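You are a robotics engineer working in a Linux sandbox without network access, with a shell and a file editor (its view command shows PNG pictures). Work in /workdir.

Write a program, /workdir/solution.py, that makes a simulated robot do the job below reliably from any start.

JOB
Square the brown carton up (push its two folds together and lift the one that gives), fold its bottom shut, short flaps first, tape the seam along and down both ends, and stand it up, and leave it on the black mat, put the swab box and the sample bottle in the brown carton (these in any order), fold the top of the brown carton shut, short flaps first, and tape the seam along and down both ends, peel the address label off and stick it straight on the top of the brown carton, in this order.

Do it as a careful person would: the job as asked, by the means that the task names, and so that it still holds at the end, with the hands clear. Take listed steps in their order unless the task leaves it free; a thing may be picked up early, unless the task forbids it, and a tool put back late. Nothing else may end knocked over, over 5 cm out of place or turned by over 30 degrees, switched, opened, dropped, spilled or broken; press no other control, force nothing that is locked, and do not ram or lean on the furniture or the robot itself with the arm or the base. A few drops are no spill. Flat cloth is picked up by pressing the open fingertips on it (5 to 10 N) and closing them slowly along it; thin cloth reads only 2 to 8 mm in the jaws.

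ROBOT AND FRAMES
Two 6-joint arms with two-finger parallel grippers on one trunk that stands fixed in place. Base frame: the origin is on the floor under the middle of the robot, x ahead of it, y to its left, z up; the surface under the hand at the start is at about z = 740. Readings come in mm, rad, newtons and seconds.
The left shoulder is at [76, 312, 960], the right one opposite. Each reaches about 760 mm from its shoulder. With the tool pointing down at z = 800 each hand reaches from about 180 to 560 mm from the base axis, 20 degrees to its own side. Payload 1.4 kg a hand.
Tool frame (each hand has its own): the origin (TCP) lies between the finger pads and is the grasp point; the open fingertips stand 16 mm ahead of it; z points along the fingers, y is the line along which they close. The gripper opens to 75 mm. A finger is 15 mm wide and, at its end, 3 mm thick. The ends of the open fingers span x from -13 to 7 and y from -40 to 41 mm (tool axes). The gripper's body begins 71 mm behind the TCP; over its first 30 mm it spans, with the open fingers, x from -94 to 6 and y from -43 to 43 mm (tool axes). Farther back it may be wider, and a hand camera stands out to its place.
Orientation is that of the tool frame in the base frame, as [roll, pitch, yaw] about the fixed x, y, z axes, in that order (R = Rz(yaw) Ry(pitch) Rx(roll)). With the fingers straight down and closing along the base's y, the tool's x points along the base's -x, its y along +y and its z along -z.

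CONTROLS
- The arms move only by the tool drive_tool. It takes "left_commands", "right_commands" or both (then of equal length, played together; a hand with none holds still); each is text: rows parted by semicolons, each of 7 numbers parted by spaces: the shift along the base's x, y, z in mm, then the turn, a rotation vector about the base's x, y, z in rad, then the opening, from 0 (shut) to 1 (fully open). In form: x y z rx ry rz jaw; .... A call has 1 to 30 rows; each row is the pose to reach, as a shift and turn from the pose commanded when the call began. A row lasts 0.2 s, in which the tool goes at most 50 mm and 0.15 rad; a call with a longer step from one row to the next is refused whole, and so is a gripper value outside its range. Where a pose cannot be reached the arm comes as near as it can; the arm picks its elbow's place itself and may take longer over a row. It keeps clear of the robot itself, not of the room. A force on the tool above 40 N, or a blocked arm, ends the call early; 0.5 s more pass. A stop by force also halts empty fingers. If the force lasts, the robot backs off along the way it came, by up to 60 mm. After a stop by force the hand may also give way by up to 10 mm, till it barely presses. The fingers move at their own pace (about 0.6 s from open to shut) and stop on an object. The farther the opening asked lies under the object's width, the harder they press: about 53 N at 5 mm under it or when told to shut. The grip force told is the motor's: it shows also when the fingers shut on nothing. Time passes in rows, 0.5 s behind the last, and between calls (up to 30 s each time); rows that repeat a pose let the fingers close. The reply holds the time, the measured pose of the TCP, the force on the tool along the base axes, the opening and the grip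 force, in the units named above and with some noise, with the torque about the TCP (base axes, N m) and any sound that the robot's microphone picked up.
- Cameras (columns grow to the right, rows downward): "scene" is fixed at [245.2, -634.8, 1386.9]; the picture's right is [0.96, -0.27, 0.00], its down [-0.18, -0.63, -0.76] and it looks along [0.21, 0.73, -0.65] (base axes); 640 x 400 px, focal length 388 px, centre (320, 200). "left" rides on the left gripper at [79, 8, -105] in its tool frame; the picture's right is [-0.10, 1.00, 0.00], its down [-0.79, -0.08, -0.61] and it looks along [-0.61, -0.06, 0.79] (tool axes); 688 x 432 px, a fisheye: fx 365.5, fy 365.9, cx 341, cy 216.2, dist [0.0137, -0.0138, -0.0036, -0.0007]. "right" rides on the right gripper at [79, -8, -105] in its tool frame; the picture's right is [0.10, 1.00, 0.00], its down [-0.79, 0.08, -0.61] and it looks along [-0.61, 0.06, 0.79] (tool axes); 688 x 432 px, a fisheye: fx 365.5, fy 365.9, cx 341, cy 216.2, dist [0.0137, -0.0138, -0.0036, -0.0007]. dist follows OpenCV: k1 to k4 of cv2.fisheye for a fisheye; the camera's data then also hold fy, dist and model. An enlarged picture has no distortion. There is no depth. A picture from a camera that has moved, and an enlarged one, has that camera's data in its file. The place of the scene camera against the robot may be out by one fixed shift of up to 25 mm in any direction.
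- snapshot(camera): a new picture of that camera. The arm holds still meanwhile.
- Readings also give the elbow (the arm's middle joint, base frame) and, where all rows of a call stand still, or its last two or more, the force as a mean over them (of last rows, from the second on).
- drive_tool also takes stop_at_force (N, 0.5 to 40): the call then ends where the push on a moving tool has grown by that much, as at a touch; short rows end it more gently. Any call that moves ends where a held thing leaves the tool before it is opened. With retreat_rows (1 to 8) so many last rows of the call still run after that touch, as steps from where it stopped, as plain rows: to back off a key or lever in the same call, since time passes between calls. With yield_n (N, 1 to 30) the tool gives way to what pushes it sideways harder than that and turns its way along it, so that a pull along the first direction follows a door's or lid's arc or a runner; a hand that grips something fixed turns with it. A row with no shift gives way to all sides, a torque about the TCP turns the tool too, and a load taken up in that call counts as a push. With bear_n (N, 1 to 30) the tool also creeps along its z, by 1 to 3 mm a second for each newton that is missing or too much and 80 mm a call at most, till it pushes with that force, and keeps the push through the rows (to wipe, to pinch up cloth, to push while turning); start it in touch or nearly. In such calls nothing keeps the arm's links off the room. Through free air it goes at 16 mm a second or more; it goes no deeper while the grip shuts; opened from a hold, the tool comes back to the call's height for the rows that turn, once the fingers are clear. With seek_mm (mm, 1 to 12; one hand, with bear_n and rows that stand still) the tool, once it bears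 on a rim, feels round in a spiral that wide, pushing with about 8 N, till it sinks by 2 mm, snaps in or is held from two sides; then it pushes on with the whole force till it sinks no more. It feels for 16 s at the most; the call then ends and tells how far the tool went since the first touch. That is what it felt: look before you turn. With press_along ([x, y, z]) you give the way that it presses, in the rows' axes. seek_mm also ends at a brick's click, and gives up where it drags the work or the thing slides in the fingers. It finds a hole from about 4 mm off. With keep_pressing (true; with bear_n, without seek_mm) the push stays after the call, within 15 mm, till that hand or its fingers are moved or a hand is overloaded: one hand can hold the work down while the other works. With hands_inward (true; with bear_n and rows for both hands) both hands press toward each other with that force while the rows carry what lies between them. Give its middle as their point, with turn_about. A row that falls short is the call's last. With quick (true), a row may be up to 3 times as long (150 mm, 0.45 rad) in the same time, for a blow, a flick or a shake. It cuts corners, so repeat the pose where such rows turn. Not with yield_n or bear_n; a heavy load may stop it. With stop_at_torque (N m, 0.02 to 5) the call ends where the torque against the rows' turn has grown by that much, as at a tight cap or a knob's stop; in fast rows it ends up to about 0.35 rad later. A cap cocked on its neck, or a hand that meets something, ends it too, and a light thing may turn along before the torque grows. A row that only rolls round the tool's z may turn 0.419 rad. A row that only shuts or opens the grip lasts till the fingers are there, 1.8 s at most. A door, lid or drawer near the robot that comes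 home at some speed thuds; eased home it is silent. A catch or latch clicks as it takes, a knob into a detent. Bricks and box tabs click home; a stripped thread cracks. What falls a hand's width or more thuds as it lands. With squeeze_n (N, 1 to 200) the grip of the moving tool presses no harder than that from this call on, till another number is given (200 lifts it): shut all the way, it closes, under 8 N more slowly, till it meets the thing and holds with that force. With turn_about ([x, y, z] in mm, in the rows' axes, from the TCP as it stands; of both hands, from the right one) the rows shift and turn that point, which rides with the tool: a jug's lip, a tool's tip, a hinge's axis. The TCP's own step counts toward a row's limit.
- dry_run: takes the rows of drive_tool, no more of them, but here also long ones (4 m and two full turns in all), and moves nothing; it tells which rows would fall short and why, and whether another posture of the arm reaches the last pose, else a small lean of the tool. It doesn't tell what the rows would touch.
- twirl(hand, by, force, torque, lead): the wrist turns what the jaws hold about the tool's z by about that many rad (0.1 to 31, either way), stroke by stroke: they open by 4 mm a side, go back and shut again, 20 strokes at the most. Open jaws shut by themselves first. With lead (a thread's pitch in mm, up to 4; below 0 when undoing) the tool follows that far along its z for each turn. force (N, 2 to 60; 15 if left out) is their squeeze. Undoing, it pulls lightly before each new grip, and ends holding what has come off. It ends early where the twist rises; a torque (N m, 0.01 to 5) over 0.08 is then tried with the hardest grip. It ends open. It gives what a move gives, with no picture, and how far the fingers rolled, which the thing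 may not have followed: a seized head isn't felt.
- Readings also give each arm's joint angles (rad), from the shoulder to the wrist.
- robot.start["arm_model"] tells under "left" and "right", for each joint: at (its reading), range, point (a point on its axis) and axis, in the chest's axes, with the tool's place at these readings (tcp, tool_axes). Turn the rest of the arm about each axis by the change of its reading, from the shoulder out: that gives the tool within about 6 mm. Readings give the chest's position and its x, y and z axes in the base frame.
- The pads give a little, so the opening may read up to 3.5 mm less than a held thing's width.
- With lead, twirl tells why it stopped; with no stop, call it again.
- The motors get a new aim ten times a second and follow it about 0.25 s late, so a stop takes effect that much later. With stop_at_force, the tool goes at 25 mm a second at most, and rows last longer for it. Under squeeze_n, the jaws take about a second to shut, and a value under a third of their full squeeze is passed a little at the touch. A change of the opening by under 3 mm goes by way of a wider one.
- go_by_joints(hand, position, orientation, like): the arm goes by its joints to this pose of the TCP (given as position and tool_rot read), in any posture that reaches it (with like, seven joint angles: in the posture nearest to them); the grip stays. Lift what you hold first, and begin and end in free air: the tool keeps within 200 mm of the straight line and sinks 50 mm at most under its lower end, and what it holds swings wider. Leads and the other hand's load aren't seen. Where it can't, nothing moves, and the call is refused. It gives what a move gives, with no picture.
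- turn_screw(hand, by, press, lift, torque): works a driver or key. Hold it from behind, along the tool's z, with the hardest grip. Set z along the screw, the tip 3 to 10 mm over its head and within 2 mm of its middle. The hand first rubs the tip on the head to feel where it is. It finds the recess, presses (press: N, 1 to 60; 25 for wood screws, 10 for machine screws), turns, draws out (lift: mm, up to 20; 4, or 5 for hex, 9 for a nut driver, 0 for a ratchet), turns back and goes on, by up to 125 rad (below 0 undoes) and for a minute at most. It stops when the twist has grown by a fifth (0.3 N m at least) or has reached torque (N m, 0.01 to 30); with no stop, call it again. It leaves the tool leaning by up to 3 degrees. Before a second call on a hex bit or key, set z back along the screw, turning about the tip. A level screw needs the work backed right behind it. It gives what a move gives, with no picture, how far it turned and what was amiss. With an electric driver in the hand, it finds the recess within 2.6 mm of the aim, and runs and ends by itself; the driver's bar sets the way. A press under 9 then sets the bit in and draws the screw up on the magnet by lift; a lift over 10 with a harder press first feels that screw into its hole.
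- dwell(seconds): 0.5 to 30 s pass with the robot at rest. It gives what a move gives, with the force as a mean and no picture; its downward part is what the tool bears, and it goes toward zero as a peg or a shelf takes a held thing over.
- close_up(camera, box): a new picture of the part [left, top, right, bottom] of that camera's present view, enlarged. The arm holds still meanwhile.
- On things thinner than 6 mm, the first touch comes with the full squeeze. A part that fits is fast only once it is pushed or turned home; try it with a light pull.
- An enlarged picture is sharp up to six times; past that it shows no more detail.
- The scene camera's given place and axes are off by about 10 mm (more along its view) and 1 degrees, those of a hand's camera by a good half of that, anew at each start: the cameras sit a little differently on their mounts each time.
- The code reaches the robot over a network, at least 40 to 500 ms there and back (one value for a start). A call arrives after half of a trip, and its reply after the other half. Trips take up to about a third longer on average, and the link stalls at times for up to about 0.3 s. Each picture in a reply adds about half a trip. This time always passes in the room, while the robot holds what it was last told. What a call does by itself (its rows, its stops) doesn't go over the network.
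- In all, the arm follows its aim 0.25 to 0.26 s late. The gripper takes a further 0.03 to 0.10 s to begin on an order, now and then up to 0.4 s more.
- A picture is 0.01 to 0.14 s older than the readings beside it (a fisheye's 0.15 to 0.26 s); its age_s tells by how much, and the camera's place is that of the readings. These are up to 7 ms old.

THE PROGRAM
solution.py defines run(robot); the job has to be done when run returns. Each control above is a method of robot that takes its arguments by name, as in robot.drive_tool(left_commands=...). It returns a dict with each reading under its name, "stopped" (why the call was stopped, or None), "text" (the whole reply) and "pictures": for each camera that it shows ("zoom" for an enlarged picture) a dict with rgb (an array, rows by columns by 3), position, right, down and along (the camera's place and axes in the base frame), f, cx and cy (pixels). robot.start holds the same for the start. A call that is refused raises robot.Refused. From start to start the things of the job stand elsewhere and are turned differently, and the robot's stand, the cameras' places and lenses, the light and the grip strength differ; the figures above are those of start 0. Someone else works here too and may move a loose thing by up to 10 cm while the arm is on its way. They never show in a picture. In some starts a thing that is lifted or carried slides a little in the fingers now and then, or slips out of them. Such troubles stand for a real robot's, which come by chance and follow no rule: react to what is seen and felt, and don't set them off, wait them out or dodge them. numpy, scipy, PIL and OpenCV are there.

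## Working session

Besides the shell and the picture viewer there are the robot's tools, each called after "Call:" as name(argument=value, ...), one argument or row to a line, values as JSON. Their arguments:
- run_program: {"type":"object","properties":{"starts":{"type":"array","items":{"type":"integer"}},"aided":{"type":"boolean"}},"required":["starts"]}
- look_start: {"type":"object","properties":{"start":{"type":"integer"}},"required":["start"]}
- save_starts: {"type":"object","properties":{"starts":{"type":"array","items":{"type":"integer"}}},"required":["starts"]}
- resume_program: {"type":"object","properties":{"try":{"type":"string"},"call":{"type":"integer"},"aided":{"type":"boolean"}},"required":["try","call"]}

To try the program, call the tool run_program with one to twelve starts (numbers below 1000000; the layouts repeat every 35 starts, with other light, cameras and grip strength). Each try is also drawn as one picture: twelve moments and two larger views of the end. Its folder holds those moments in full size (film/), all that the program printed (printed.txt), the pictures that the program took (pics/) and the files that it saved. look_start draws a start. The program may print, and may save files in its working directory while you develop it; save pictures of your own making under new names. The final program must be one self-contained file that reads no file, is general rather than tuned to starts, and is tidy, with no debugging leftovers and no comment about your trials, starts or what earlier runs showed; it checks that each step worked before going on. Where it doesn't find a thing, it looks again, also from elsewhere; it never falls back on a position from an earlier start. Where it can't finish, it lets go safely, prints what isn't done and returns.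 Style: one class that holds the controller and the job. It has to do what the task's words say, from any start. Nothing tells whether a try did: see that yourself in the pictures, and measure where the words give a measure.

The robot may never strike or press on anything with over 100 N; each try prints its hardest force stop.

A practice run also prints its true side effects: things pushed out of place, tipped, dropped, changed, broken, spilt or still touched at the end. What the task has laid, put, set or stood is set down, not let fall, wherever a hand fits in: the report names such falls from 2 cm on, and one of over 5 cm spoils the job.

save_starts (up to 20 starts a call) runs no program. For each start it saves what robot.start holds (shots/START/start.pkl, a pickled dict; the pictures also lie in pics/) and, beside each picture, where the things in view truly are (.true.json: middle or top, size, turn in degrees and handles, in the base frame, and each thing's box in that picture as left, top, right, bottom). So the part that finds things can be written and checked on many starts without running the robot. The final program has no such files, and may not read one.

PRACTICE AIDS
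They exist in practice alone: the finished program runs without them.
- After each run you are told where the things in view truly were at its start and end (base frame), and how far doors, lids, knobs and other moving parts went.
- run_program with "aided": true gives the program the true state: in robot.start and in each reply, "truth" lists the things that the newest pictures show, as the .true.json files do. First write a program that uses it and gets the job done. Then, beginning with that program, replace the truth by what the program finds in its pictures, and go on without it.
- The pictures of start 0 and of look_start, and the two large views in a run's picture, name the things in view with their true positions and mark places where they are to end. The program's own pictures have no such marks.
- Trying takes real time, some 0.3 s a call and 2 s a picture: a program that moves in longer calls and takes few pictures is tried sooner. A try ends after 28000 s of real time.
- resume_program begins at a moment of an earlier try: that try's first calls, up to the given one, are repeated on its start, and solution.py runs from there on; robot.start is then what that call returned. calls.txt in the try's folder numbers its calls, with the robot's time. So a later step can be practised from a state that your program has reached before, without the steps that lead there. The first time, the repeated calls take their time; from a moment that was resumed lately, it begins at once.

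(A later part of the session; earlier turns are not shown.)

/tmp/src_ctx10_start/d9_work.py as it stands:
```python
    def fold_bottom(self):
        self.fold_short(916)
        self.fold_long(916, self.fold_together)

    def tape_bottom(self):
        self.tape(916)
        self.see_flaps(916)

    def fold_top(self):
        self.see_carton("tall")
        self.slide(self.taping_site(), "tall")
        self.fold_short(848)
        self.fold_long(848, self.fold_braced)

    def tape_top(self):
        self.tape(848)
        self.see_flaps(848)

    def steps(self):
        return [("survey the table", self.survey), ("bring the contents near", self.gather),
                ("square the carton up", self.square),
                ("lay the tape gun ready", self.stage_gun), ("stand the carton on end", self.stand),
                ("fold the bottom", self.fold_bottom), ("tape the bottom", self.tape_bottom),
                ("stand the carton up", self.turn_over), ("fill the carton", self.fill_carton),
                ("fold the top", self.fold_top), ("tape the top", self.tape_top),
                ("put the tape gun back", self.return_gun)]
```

```bash
cd /workdir; ls; ls backup | tail -5; wc -l src/*.py; cat build
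```

```text
backup
build
cl
dev
last
logs
pics
res
runs
shots
solution.py
src
start0
view
src_1850
src_1855
src_1955
src_2200
src_2305
   404 src/a_base.py
   105 src/b_things.py
   512 src/c_core.py
   119 src/d0_survey.py
   180 src/d1_square.py
   237 src/d2_pick.py
   135 src/d3_carry.py
   158 src/d4_fold.py
   167 src/d5_tape.py
   115 src/d6_load.py
   114 src/d7_label.py
   124 src/d9_work.py
     3 src/e_run.py
    34 src/hook.py
   112 src/z_dev.py
  2519 total
#!/bin/bash
# build [hook.py] : dev build with the hook file appended; "final" builds the clean program
cd /workdir
if [ "$1" = final ]; then python3 dev/strip.py; else cat src/[a-e]*_*.py src/z_dev.py ${1:-src/hook.py} > solution.py; fi
python3 -c "import ast;ast.parse(open('solution.py').read())" && wc -l solution.py
```

```bash
cd /workdir; cat src/d2_pick.py
```

```text
    # ------------------------------------------------------------------------- picking and placing

    def locate(self, hand, name):
        """Finds a thing anew in the hand's view, or else from elsewhere; tells whether the hand is still over it."""
        before, view = self.places[name], self.snap(hand)
        turn, shape = HAUNTS[name][2][2], SHAPES[name]

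        def likely(places):
            """A thing is not seen in or behind the carton, and is sooner near where it was than far off."""
            sight = np.linspace(view.eye[0], at(places, shape[:2][-1][1].mean(0)), 12, axis=1)
            points = np.hstack([sight] + [at(places[:, None], corners) for _, corners, _ in shape[:2]])
            return (box_gap(points, -10, self.solids["carton"]) > 0) / (1 + norm((places - before)[:, :2]) / 1000)

        for count, spread in enumerate((130, 150, 300, 450)):
            for far, enough in ((25, 0.68), (spread, 0.58), (15, 0.5)):
                around = far, far, turn if far == spread else turn / 8
                place = self.fit([view], shape, before, around, 2000, likely)[0]
                right, seen = fill([view], shape[:2], place)
                self.trace("locate " + name, [view], name, place, place - before, right, seen)
                if right > enough and seen > 0.3:
                    if name == "gun" and view.eye[1][:, 2] @ rz(place[2]) @ X < 0:
                        place = self.fit([view], shape + BUTT_END, place, (14, 6, 4), 500)[0]
                    sight = unit(at(place, shape[0][1].mean(0)) - view.eye[0])
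                    if name != "gun" and sight[2] > -0.37:  # a level sight tells little of a small thing's distance
                        farther = (place - before)[:2] @ sight[:2]
                        if abs(farther) > 40:
                            break
                        place = place - farther * sight * (1, 1, 0)
                    self.note(name, place)
                    if name in HANDLES and norm((place - self.places["label"])[:2]) < 140:
                        self.refit("label", view)
                    return count == 0 and (np.abs(place - before) < (20, 20, 12)).all()
            view = self.look(hand, at(before, 770 * Z), novelty=25)
        raise RuntimeError("the %s is not in sight" % name)

    def refit(self, name, view):
        """Corrects the place of a neighbour that happens to show well in a picture."""
        place = self.fit([view], SHAPES[name], self.places[name], (14, 14, 4), 400)[0]
        right, seen = fill([view], SHAPES[name][:2], place)
        self.trace("plan", "refit", place - self.places[name], right, seen)
        if right > 0.86 and seen > 0.72:
            self.note(name, place)

    def find(self, hand, name):
        """Looks for a thing if it has slipped out of the hand."""
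        if name not in self.solids:
            self.peer(hand, at(self.places[name], 770 * Z))
            self.locate(hand, name)

    def pick(self, hand, name, plan, tightest=-8):
        """Picks a thing up; the plan gives the TCP and the tool's axes in the thing's frame."""
        narrow, squeeze, (least, most) = GRIPS[name]
        self.park(OTHER[hand])
        self.find(hand, name)
        for count in range(8):
            point, R = plan()
            leeway = self.grasp_leeway(hand, name, self.places[name], point, R)
            opening = narrow + np.clip((leeway - 4) / 37.5, 0, 0.2)
            if leeway < tightest:
                if count > 2:
                    raise RuntimeError("there is no room to grip the %s" % name)
                self.look(hand, at(self.places[name], 770 * Z), steep=(60, 88), novelty=25)
                self.locate(hand, name)
                continue

            def grasp(height):
                return over(on(self.places[name], point, R, opening, point=ZERO), SIDES[hand], height)

            self.travel(hand, grasp(100), hold=1)
            if not self.locate(hand, name):
                continue
            if count < 2 and self.grasp_leeway(hand, name, self.places[name], point, R) < min(leeway - 2, 3):
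                continue
            self.reach(within=3, **{hand: grasp(48)})
            if not self.locate(hand, name):
                continue
            self.reach(within=2.5, **{hand: grasp(36)})
            self.reach(9, 2.5, **{hand: grasp(0)})
            width = self.grip(hand, 0, squeeze)
            self.trace("grip " + name, width, leeway)
            if least < width < most:
                self.take(hand, name, point, R)
                lifts = 33 * Z + np.vstack([ZERO, rz(np.arange(0, 360, 45)) @ (20 * X)])
                q, slack = self.joints(hand, shifted(grasp(0), lifts))
                best = (np.minimum(self.room(hand, q), 10) + 30 * np.minimum(slack, 0)).argmax()
                self.move(12, **{hand: shifted(grasp(0), lifts[best], 0)})
                return
            self.grip(hand, opening)
            self.move(**{hand: grasp(60)})
        raise RuntimeError("the %s cannot be gripped" % name)

    def take(self, hand, name, point, R):
        """From now on the thing counts as a part of the hand."""
        arm = self.arms[hand]
        arm.held, arm.cargo = (name, point, R), cargo(name, point, R)
        arm.weight, arm.balance = GUN_WEIGHT * (name == "gun"), (GUN_BALANCE - point) @ R
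        arm.sag = np.interp(arm.weight * norm(arm.balance), (300, 360), (0, 0.27))  # by so much a mm of its length
        self.solids.pop(name, None)
        self.homes.setdefault(name, self.places[name])

    def see_gun(self):
        """Sees with the left camera how the gun, held by its neck, has shifted and turned in the fingers."""
        view = self.look("left", self.where("right", 130 * X), distance=(280, 400), steep=(25, 50), inward=(60, 110))
        pose, (point, R) = self.pose("right"), by_the_neck()

        def parts(x):
            return [pose.p + ((corners - point) @ R @ back(ry(x[..., 3])) + x[..., None, :3]) @ pose.R.T
                    for _, corners, _ in SHAPES["gun"]]

        found = climb(lambda x: sum(cover(view, "gaudy", project(view.eye, part)[:, None]) for part in parts(x)),
                      np.zeros(4), (15, 8, 15, 35), self.rng)[0]
        share = fill([view], [("gaudy", parts(found)[1], 1)], ZERO)[0]
        self.trace("held gun", [view], [("gaudy", part, 1) for part in parts(found)], ZERO, found, share)
        if share < 0.6:
            raise RuntimeError("the tape gun is not in the hand")
        return found

    def lower(self, hand, target):
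        """Lowers the held thing until it stands, which comes early if it has slid in the fingers."""
        for height in (36, 29, 22, 15, 9, 3, -2):
            self.move(6, 1, **{hand: shifted(target, height * Z)})
            lag = self.lag(hand, ZERO)[2]
            if lag < -8:
                self.trace("plan", "lower", height, lag)
                self.move(6, 1, **{hand: shifted(target, (height - lag - 4) * Z)})
                return

    def release(self, hand, jaw):
        arm = self.arms[hand]
        arm.held, arm.cargo, arm.weight, arm.sag = None, np.zeros((0, 4)), 0, 0
        if hand == "right":
            self.seat = by_the_neck()
        self.drive({hand: [self.order(hand, arm.goal)]}, {hand: [arm.jaw]}, 1)
        self.grip(hand, jaw)

    def put(self, hand, place):
        """Sets what the hand holds down as it was gripped; if it has turned in the fingers, the table turns it back."""
        (name, point, R), balls = self.arms[hand].held, self.arms[hand].cargo
        target = on(place, point, R, point=ZERO)
        sunk = max(0, TABLE - 9 - ((point + balls[:, :3] @ R.T)[:, 2] - balls[:, 3]).min())
        hover = over(shifted(target, (35 + sunk) * Z), SIDES[hand], 25)
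        self.travel(hand, hover)
        self.reach(within=4, **{hand: hover})
        self.lower(hand, target)
        self.release(hand, GRIPS[name][0])
        self.move(20, **{hand: [shifted(target, 30 * Z), over(target, SIDES[hand], 70)]})
        self.note(name, place)
        self.trace("put " + name, place)

    def grasp_leeway(self, hand, name, place, point, R):
        grasp = on(place, point, R, GRIPS[name][0], point=ZERO)
        way = [grasp, shifted(grasp, 35 * Z)] + [over(grasp, SIDES[hand], height) for height in (8, 100)]
        return self.leeway({hand: way}, [name])

    def free_spot(self, name, place):
        """The gap that a thing at these places has to all else, and to the table's edges."""
        mat, balls = self.places["mat"], BALLS[name]
        gap = box_gap(at(place[..., None, :], balls[:, :3]), balls[:, 3], self.obstacles([name]))
        return np.minimum(gap, np.minimum(place[..., 0] - mat[0] + 125, mat[1] + 345 - place[..., 1]))

    def plan_stage(self, grips, reserved):
        """A spot near the gun's own, out of the carton's way, that suits these grips; and their leeway."""
        mat, home = self.places["mat"], self.homes.get("gun", self.places["gun"])
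        self.solids["reserved"] = [solid(site, block(2 * SIDE, 2 * END, TABLE, top + 40))
                                   for top, site in self.sites.items()] + list(reserved)

        def leeway(x, y, yaw):
            place = vec(x, y, yaw)
            return np.min([self.free_spot("gun", place)]
                          + [self.grasp_leeway("right", "gun", place, *grip) for grip in grips], 0)

        plans = [self.choose(leeway, (*home[:2], 60 * way), (mat[0] - 90, mat[1] - 480, 65 * way - 65),
                             (mat[0] + 190, mat[1] - 200, 65 * way + 65), 22, True) for way in (1, -1)]
        del self.solids["reserved"]
        self.trace("plan", *plans)
        return max(plans, key=lambda plan: min(plan[1], 20))

    def gun_grip(self, *places):
        """A grip on the gun's handle, best on its butt, that suits where it lies and these places; and its leeway."""
        def plan(point, heading, most):
            def grip(pitch, lean):
                return point, rz(heading) @ leaning(-1, pitch, lean)

            def leeway(*settings):
                return np.min([self.grasp_leeway("right", "gun", place, *grip(*settings))
                               for place in (self.places["gun"], *places)], 0)

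            settings, gap = self.choose(leeway, (0, 0), -most, most, 15)
            self.trace("plan", "gun grip", heading, settings, gap)
            return grip(*settings), gap

        plans = []
        for point, heading, *most in ((BUTT, 0, 55, 0), (NECK, 180, 15, 0), (BUTT, 0, 55, 25), (NECK, 180, 15, 25)):
            plans.append(plan(point, heading, np.array(most)))
            if plans[-1][1] > 2:
                break
        return max(plans, key=lambda plan: plan[1])

    def stage_gun(self, *grips, reserved=()):
        """Turns the gun round on the table, so that the hand can take it with these grips."""
        self.pick("right", "gun", lambda: self.gun_grip()[0])
        self.stage = self.plan_stage([self.arms["right"].held[1:], *grips], reserved)[0]
        self.put("right", self.stage)

    def take_gun(self, top):
        """Brings the gun to the carton's right end; if it slides more than the arm can make up for, grips it anew."""
        place = self.places["carton"]
        ready, least = self.roller(-END - 45, top - 50, 62), min(4, self.taping_reach(top, place)[1] - 3)
        for tolerance in (2, 4, 6, 8, 12):
            self.find("right", "gun")
            if self.grasp_leeway("right", "gun", self.places["gun"], *by_the_neck()) < -5:
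                self.stage_gun(by_the_neck())
            self.pick("right", "gun", by_the_neck)
            self.travel("right", ready, hold=1)
            along, _, across, turn = self.see_gun()
            self.arms["right"].cargo = cargo("gun", *by_the_neck(turn, across))
            for left_over in np.linspace(0, turn, 7):
                self.seat = by_the_neck(turn - left_over, across - 193 * sin(left_over))
                if self.taping_reach(top, place)[1] > least:
                    break
            if abs(along - 5) < 13 and abs(left_over) < tolerance:
                return
            self.put("right", self.stage)
        raise RuntimeError("the tape gun keeps sliding in the fingers")

    def return_gun(self):
        home = self.homes["gun"]
        self.find("right", "gun")
        if self.gun_grip(home)[1] < -4:
            self.stage_gun((BUTT, DOWN))
        self.pick("right", "gun", lambda: self.gun_grip(home)[0])
        self.put("right", home)
        self.locate("right", "gun")
        off = self.places["gun"] - home
        if norm(off[:2]) > 25 or abs(wrap(off[2])) > 15:
            raise RuntimeError("the tape gun is not back in its place")
```

```bash
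cd /workdir; cat src/d7_label.py; cat src/d9_work.py
```

```text
    # ------------------------------------------------------------------------- labelling

    def peel(self):
        """Takes the label by the end that stands off its feeder, and draws it off upward.

        The shut fingers point at the feeder's edge, so that the label bends up there and is not kinked.
        """
        def stops(pitch, heading, across):
            x, z = -10 * sin(pitch), 10 * cos(pitch) + 2
            stages = ((-80, 70, 0.4), (-45, 15, 0.4), (-38, 0, 0.4), (x - 1, 1, 0.4), (x, z, 0.15), (x, z, 0),
                      (52, 113, 0), (15, 150, 0))
            return [on(self.places["label"], at(vec(FEEDER_EDGE, across, heading), vec(x, 0, 815 + z)),
                       rz(heading) @ leaning(1, pitch, 0) @ rz(-90), jaw) for x, z, jaw in stages]

        self.park("right")
        for _ in range(4):
            settings = self.choose(lambda *settings: self.leeway({"left": stops(*settings)}, ["label"]),
                                   (58, 0, 0), (38, 0, -24), (66, 14, 0), 12)[0]
            self.trace("plan", settings)
            self.travel("left", stops(*settings)[0], hold=1)
            if self.locate("left", "label"):
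                break
        else:
            raise RuntimeError("the label does not stay in its place")
        way = stops(*settings)
        self.move(15, left=way[1])
        self.reach(10, left=way[2])
        self.reach(6, left=way[3])
        self.trace("at label")
        self.move(2, 1, left=way[4])
        self.trace("half")
        self.drive({"left": [self.arms["left"].ordered] * 4}, {"left": [0.1, 0.05, 0.02, 0]}, 4, squeeze_n=200)
        self.trace("shut")
        self.arms["left"].cargo = grid((-20, 20), [0], (35, 65, 95), [24])
        self.move(7, left=way[6:])
        self.trace("peeled")

    def see_label(self):
        """How the label hangs in the left hand, as the right camera sees it: its offset, its free length, its turn."""
        arm, pose = self.arms["left"], self.pose("left")
        view = self.look("right", self.where("left", 125 * Z), distance=(250, 350), steep=(45, 75), inward=(55, 110))

        def corners(x):
            across, free, turn, droop = np.moveaxis(x[..., None], -2, 0)
            sheet = vec(np.array([-1, 1, 1, -1] * 2) * LABEL_SIZE[1] / 2, 0, free * np.array([0, 0, 1, 1] * 2))
            sheet = sheet @ back(rx(droop[..., 0]) @ ry(turn[..., 0])) + across[..., None] * X
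            return pose.p + (TIP + sheet) @ pose.R.T

        found = climb(lambda x: cover(view, "white", project(view.eye, corners(x))[:, None]),
                      vec(0, 100, 0, 0), (40, 15, 25, 25), self.rng)[0]
        share = fill([view], [("white", corners(found), 1)], ZERO)[0]
        self.trace("held label", [view], [("white", corners(found), 1)], ZERO, found, share)
        if share < 0.6:
            arm.cargo = arm.cargo[:0]
            raise RuntimeError("the label is not in the hand")
        return found[:3]

    def pad(self, side, y, z=0, force=0):
        """Shut fingertips over the middle line of the carton's top."""
        return on(self.places["carton"], vec(0, y, TOP + z), leaning(side, 12, 40), 0, -force * Z)

    def stick(self):
        """Lowers the label on the top, free end first; the right hand presses that, and the left one slips off."""
        place, R = self.places["carton"], rz(-90) @ leaning(1, 62, 0) @ rz(-90)
        hover = on(place, vec(0, 10, TOP + 100), R, 0)
        self.travel("left", hover)
        self.reach(left=hover)
        across, free, turn = self.see_label()

        def tips(z, out=0, jaw=0):
            y = np.sqrt(free ** 2 - min(z, 62) ** 2 * (out == 0)) - LABEL_SIZE[0] / 2 - 2 + out
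            return on(place, vec(0, y, TOP + z), R @ ry(-turn), jaw, point=TIP + across * X)

        self.travel("right", self.pad(-1, -75, 70))
        self.reach(10, left=tips(78))
        self.move(5, 2, left=[tips(z) for z in (62, 48, 34, 20, 9)])
        self.trace("label down")
        self.reach(within=3, right=self.pad(-1, -28, 22))
        self.move(6, 3, right=[self.pad(-1, -28), self.pad(-1, -28, force=10)])
        self.release("left", 0.12)
        self.move(5, left=[tips(z, out, 0.12) for z, out in ((10, 14), (12, 29), (15, 49), (35, 74))])
        self.move(8, right=[self.pad(-1, -28), self.pad(-1, -28, 45)])
        self.trace("label free")

    def smooth(self):
        """Presses the label's middle, then wipes it toward both ends at once, so that the carton is not dragged."""
        self.bring(left=self.pad(1, 70, 45), right=self.pad(-1, -28, 45))
        self.reach(within=3, right=self.pad(-1, 0, 15))
        self.move(5, right=[self.pad(-1, 0, z, force) for z, force in ((0, 0), (0, 10), (0, 10), (0, 0), (15, 0))])
        self.reach(within=3, **both(lambda side: self.pad(side, 20 * side, 15)))
        stroke = ((20, 0, 0), (20, 0, 8), (54, 0, 8), (54, 0, 0), (60, 45, 0))
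        self.move(5, 1, **both(lambda side: [self.pad(side, y * side, z, force) for y, z, force in stroke]))

    def label_on_top(self):
        """Looks at the carton; gives the label's place in the carton's frame, or None if it is not on the top."""
        self.see_carton(SHUT)
        carton, shape = self.places["carton"], [("white", block(*LABEL_SIZE[::-1], TOP, TOP), 1)]
        place = self.fit(self.views, shape, carton, (50, 60, 40))[0]
        self.trace("label", self.views, shape, place, (place - carton) @ rz(carton[2]), fill(self.views, shape, place))
        off = (place - carton) @ rz(carton[2])
        return off if fill(self.views, shape, place)[0] > 0.6 and (np.abs(off[:2]) < (45, 60)).all() else None

    def label(self):
        left = self.arms["left"]
        if not len(left.cargo) and self.label_on_top() is None:
            self.settle_on_mat()
            self.peel()
        if len(left.cargo):
            self.stick()
        self.smooth()
        off = self.label_on_top()
        if off is None or (np.abs(off) > (33, 44, 8)).any():
            raise RuntimeError("the label does not lie straight on the top")

    # ------------------------------------------------------------------------- the job

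    def make_room(self):
        """Brings the contents near, and lays the gun aside if it hinders the hand that will open the carton."""
        self.fetch(*HANDLES)
        flat = self.places["carton"]
        if self.squaring_site(flat)[1] < 13:
            site = self.squaring_site(flat, ["gun"])[0]
            way = np.linspace(*(at(place, -70 * Y) + place * Z for place in (flat, site)), 4)
            reserved = [solid(place, block(*FLAT_SIZE, TABLE, 751)) for place in way]
            reserved.append(solid(site, block(130, 100, TABLE, 790, -20, -290)))
            if self.plan_stage([self.gun_grip()[0]], reserved)[1] > 7:
                self.stage_gun(reserved=reserved)

    def prepare_taping(self):
        """Chooses where the carton will be taped, and lays the gun ready, clear of its way there."""
        self.sites = {top: self.taping_site(top) for top in (BOTTOM, TOP)}
        way = np.linspace(self.places["carton"], self.sites[BOTTOM], 3)
        self.stage_gun(by_the_neck(), reserved=[solid(place, block(235, 2 * END, TABLE, 790)) for place in way])

    def bring_to_taping_site(self):
        self.see_carton(TALL)
        self.slide(self.sites[TOP], TALL)

    def settle_on_mat(self):
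        """Slides the carton in if a corner stands over the mat's edge."""
        place, mat = self.places["carton"], self.places["mat"]
        if (np.abs(at(place, SHUT) - mat * (1, 1, 0))[:, :2] > np.array(MAT_SIZE) / 2 - 1).any():
            self.slide(mat + (place - mat).clip((-45, -65, 0), (45, 65, 0)), SHUT, (12, 12, 6))

    def close(self, top):
        if self.taped != top:
            self.fold_long(top)
            self.tape(top)
        self.check_tape(top)

    def steps(self):
        return [("survey the table", self.survey),
                ("make room", self.make_room),
                ("square the carton up", self.square),
                ("lay the tape gun ready", self.prepare_taping),
                ("stand the carton on end", self.stand),
                ("fold the short bottom flaps", lambda: self.fold_short(BOTTOM)),
                ("fold and tape the long bottom flaps", lambda: self.close(BOTTOM)),
                ("stand the carton up", self.turn_over),
                ("put the swab box in", lambda: self.stow("box")),
                ("put the sample bottle in", lambda: self.stow("bottle")),
                ("slide the carton back", self.bring_to_taping_site),
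                ("fold the short top flaps", lambda: self.fold_short(TOP)),
                ("fold and tape the long top flaps", lambda: self.close(TOP)),
                ("leave the carton on the mat", self.settle_on_mat),
                ("put the tape gun back", self.return_gun),
                ("stick the label on", self.label)]

    def withdraw(self, hand):
        """Stops pressing, frees fingers that are shut on the carton and lifts the hand out of the things."""
        arm, pose = self.arms[hand], self.pose(hand)
        arm.goal, arm.force, arm.bias = arm.q, ZERO, np.zeros(6)
        if arm.held and arm.width < GRIPS[arm.held[0]][2][0] - 4:
            name, point, R = arm.held
            axes = pose.R @ R.T
            self.places[name] = vec(*(pose.p - axes @ (point * (1, 1, 0)))[:2], atan(axes[1, 0], axes[0, 0]))
            self.release(hand, 0)
        elif not len(arm.cargo) and arm.jaw == 0 and arm.width > 2:
            self.release(hand, min(1, arm.width / 75 + 0.2))
        lifts = aim(pose.p + np.arange(0, 180, 15)[:, None] * Z, pose.R, point=ZERO)
        q, slack = self.joints(hand, lifts)
        enough = (self.room(hand, q, ignore=["arm"]) > 12) | np.r_[slack[1:] < 0, True]
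        self.move(10, **{hand: aim(lifts.p[enough.argmax()], pose.R, point=ZERO)})

    def put_away(self, hand):
        """Sets what the hand holds down where it came from, and parks the arm."""
        arm = self.arms[hand]
        if arm.held:
            self.put(hand, self.places[arm.held[0]])
        self.park(hand)
        self.rest(hand)

    def recover(self):
        """Brings both arms to rest, clear of everything."""
        if "mat" in self.places:
            for _ in range(3):
                if all([self.attempt(lambda: action(hand))
                        for action in (self.withdraw, self.put_away) for hand in SIDES]):
                    break
        if "gun" in self.homes and not self.arms["right"].held:
            self.attempt(lambda: self.find("right", "gun"))

    @staticmethod
    def attempt(action):
        try:
            action()
        except Exception as trouble:
            print("Trouble:", trouble)
            return False
        return True

    def give_up(self):
        """Leaves the label on its feeder and the gun in its place."""
        if len(self.arms["left"].cargo) and not self.arms["left"].held:
            self.travel("left", on(self.places["label"], vec(-50, -20, 880), leaning(1, 58, 0) @ rz(-90)))
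            self.release("left", 0.5)
        if "gun" in self.homes and abs(wrap(self.places["gun"][2] - self.homes["gun"][2])) > 15:
            self.return_gun()

    def persist(self, step):
        """Each step looks at how things stand, so one that fails can be begun again once the hands are free."""
        for _ in range(5):
            if self.attempt(step):
                return True
            self.recover()
            if any(arm.held for arm in self.arms.values()):
                break
        return False

    def work(self):
        steps = self.steps()
        for number, (_, step) in enumerate(steps):
            if not self.persist(step):
                self.attempt(self.give_up)
                print("Not done: " + "; ".join(name for name, _ in steps[number:]))
                break
        self.recover()
```

```bash
cd /workdir; python3 dev/ends.py 111; ls runs/111_start202/pics | tail -90 | head -60 | tr '\n' ' '; echo; sed -n '505,545p' runs/111_start202/calls.txt | cut -c1-260; cat runs/111_start202/printed.txt
```

```text
342_left.json 342_left.png 344_left.json 344_left.png 346_left.json 346_left.png 369_left.json 369_left.png 371_left.json 371_left.png 373_right.json 373_right.png 383_left.json 383_left.png 385_right.json 385_right.png 388_left.json 388_left.png 390_right.json 390_right.png 407_left.json 407_left.png 409_right.json 409_right.png 430_left.json 430_left.png 432_right.json 432_right.png 451_left.json 451_left.png 453_right.json 453_right.png 457_right.json 457_right.png 460_right.json 460_right.png 467_left.json 467_left.png 517_left.json 517_left.png 519_right.json 519_right.png 523_right.json 523_right.png 526_right.json 526_right.png 545_right.json 545_right.png 547_left.json 547_left.png 549_right.json 549_right.png 552_left.json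 552_left.png 565_left.json 565_left.png 568_right.json 568_right.png 572_left.json 572_left.png 
505 1057.8 s drive_tool
506 1062.7 s drive_tool
507 1063.5 s drive_tool
508 1067.3 s drive_tool
509 1067.3 s snapshot
510 1069.9 s drive_tool
511 1070.0 s snapshot
512 1072.4 s drive_tool
513 1078.4 s drive_tool
514 1079.4 s drive_tool
515 1079.4 s snapshot
516 1081.6 s drive_tool
517 1081.6 s snapshot
518 1083.7 s drive_tool
519 1083.8 s snapshot
520 1086.1 s drive_tool
521 1086.2 s snapshot
522 1087.6 s drive_tool
523 1088.3 s drive_tool
524 1092.9 s drive_tool
525 1093.7 s drive_tool
526 1096.7 s drive_tool
527 1096.8 s snapshot
528 1101.3 s drive_tool
529 1101.4 s snapshot
530 1105.6 s drive_tool
531 1111.6 s drive_tool
532 1111.7 s snapshot
533 1117.6 s drive_tool
534 1122.6 s drive_tool
535 1123.9 s drive_tool
536 1124.0 s snapshot
537 1131.3 s drive_tool
538 1134.1 s drive_tool
539 1134.2 s snapshot
540 1141.9 s drive_tool
541 1144.3 s drive_tool
542 1148.2 s drive_tool
543 1149.0 s drive_tool
544 1154.2 s drive_tool
545 1155.0 s drive_tool
Trouble: a move was cut short: stopped in row 3 (left hand): the force on the tool passed its limit at 40 N (the readings are from after the stop); the commanded pose is now the measured one
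Trouble: the left camera finds no free view
Trouble: a move was cut short: stopped in row 10 (left hand): the force on the tool passed its limit at 49 N (the readings are from after the stop); the commanded pose is now the measured one
Trouble: the left hand cannot reach its next pose
Trouble: the left hand cannot reach its next pose
Not done: stick the label on
```

View /workdir/view/a.png

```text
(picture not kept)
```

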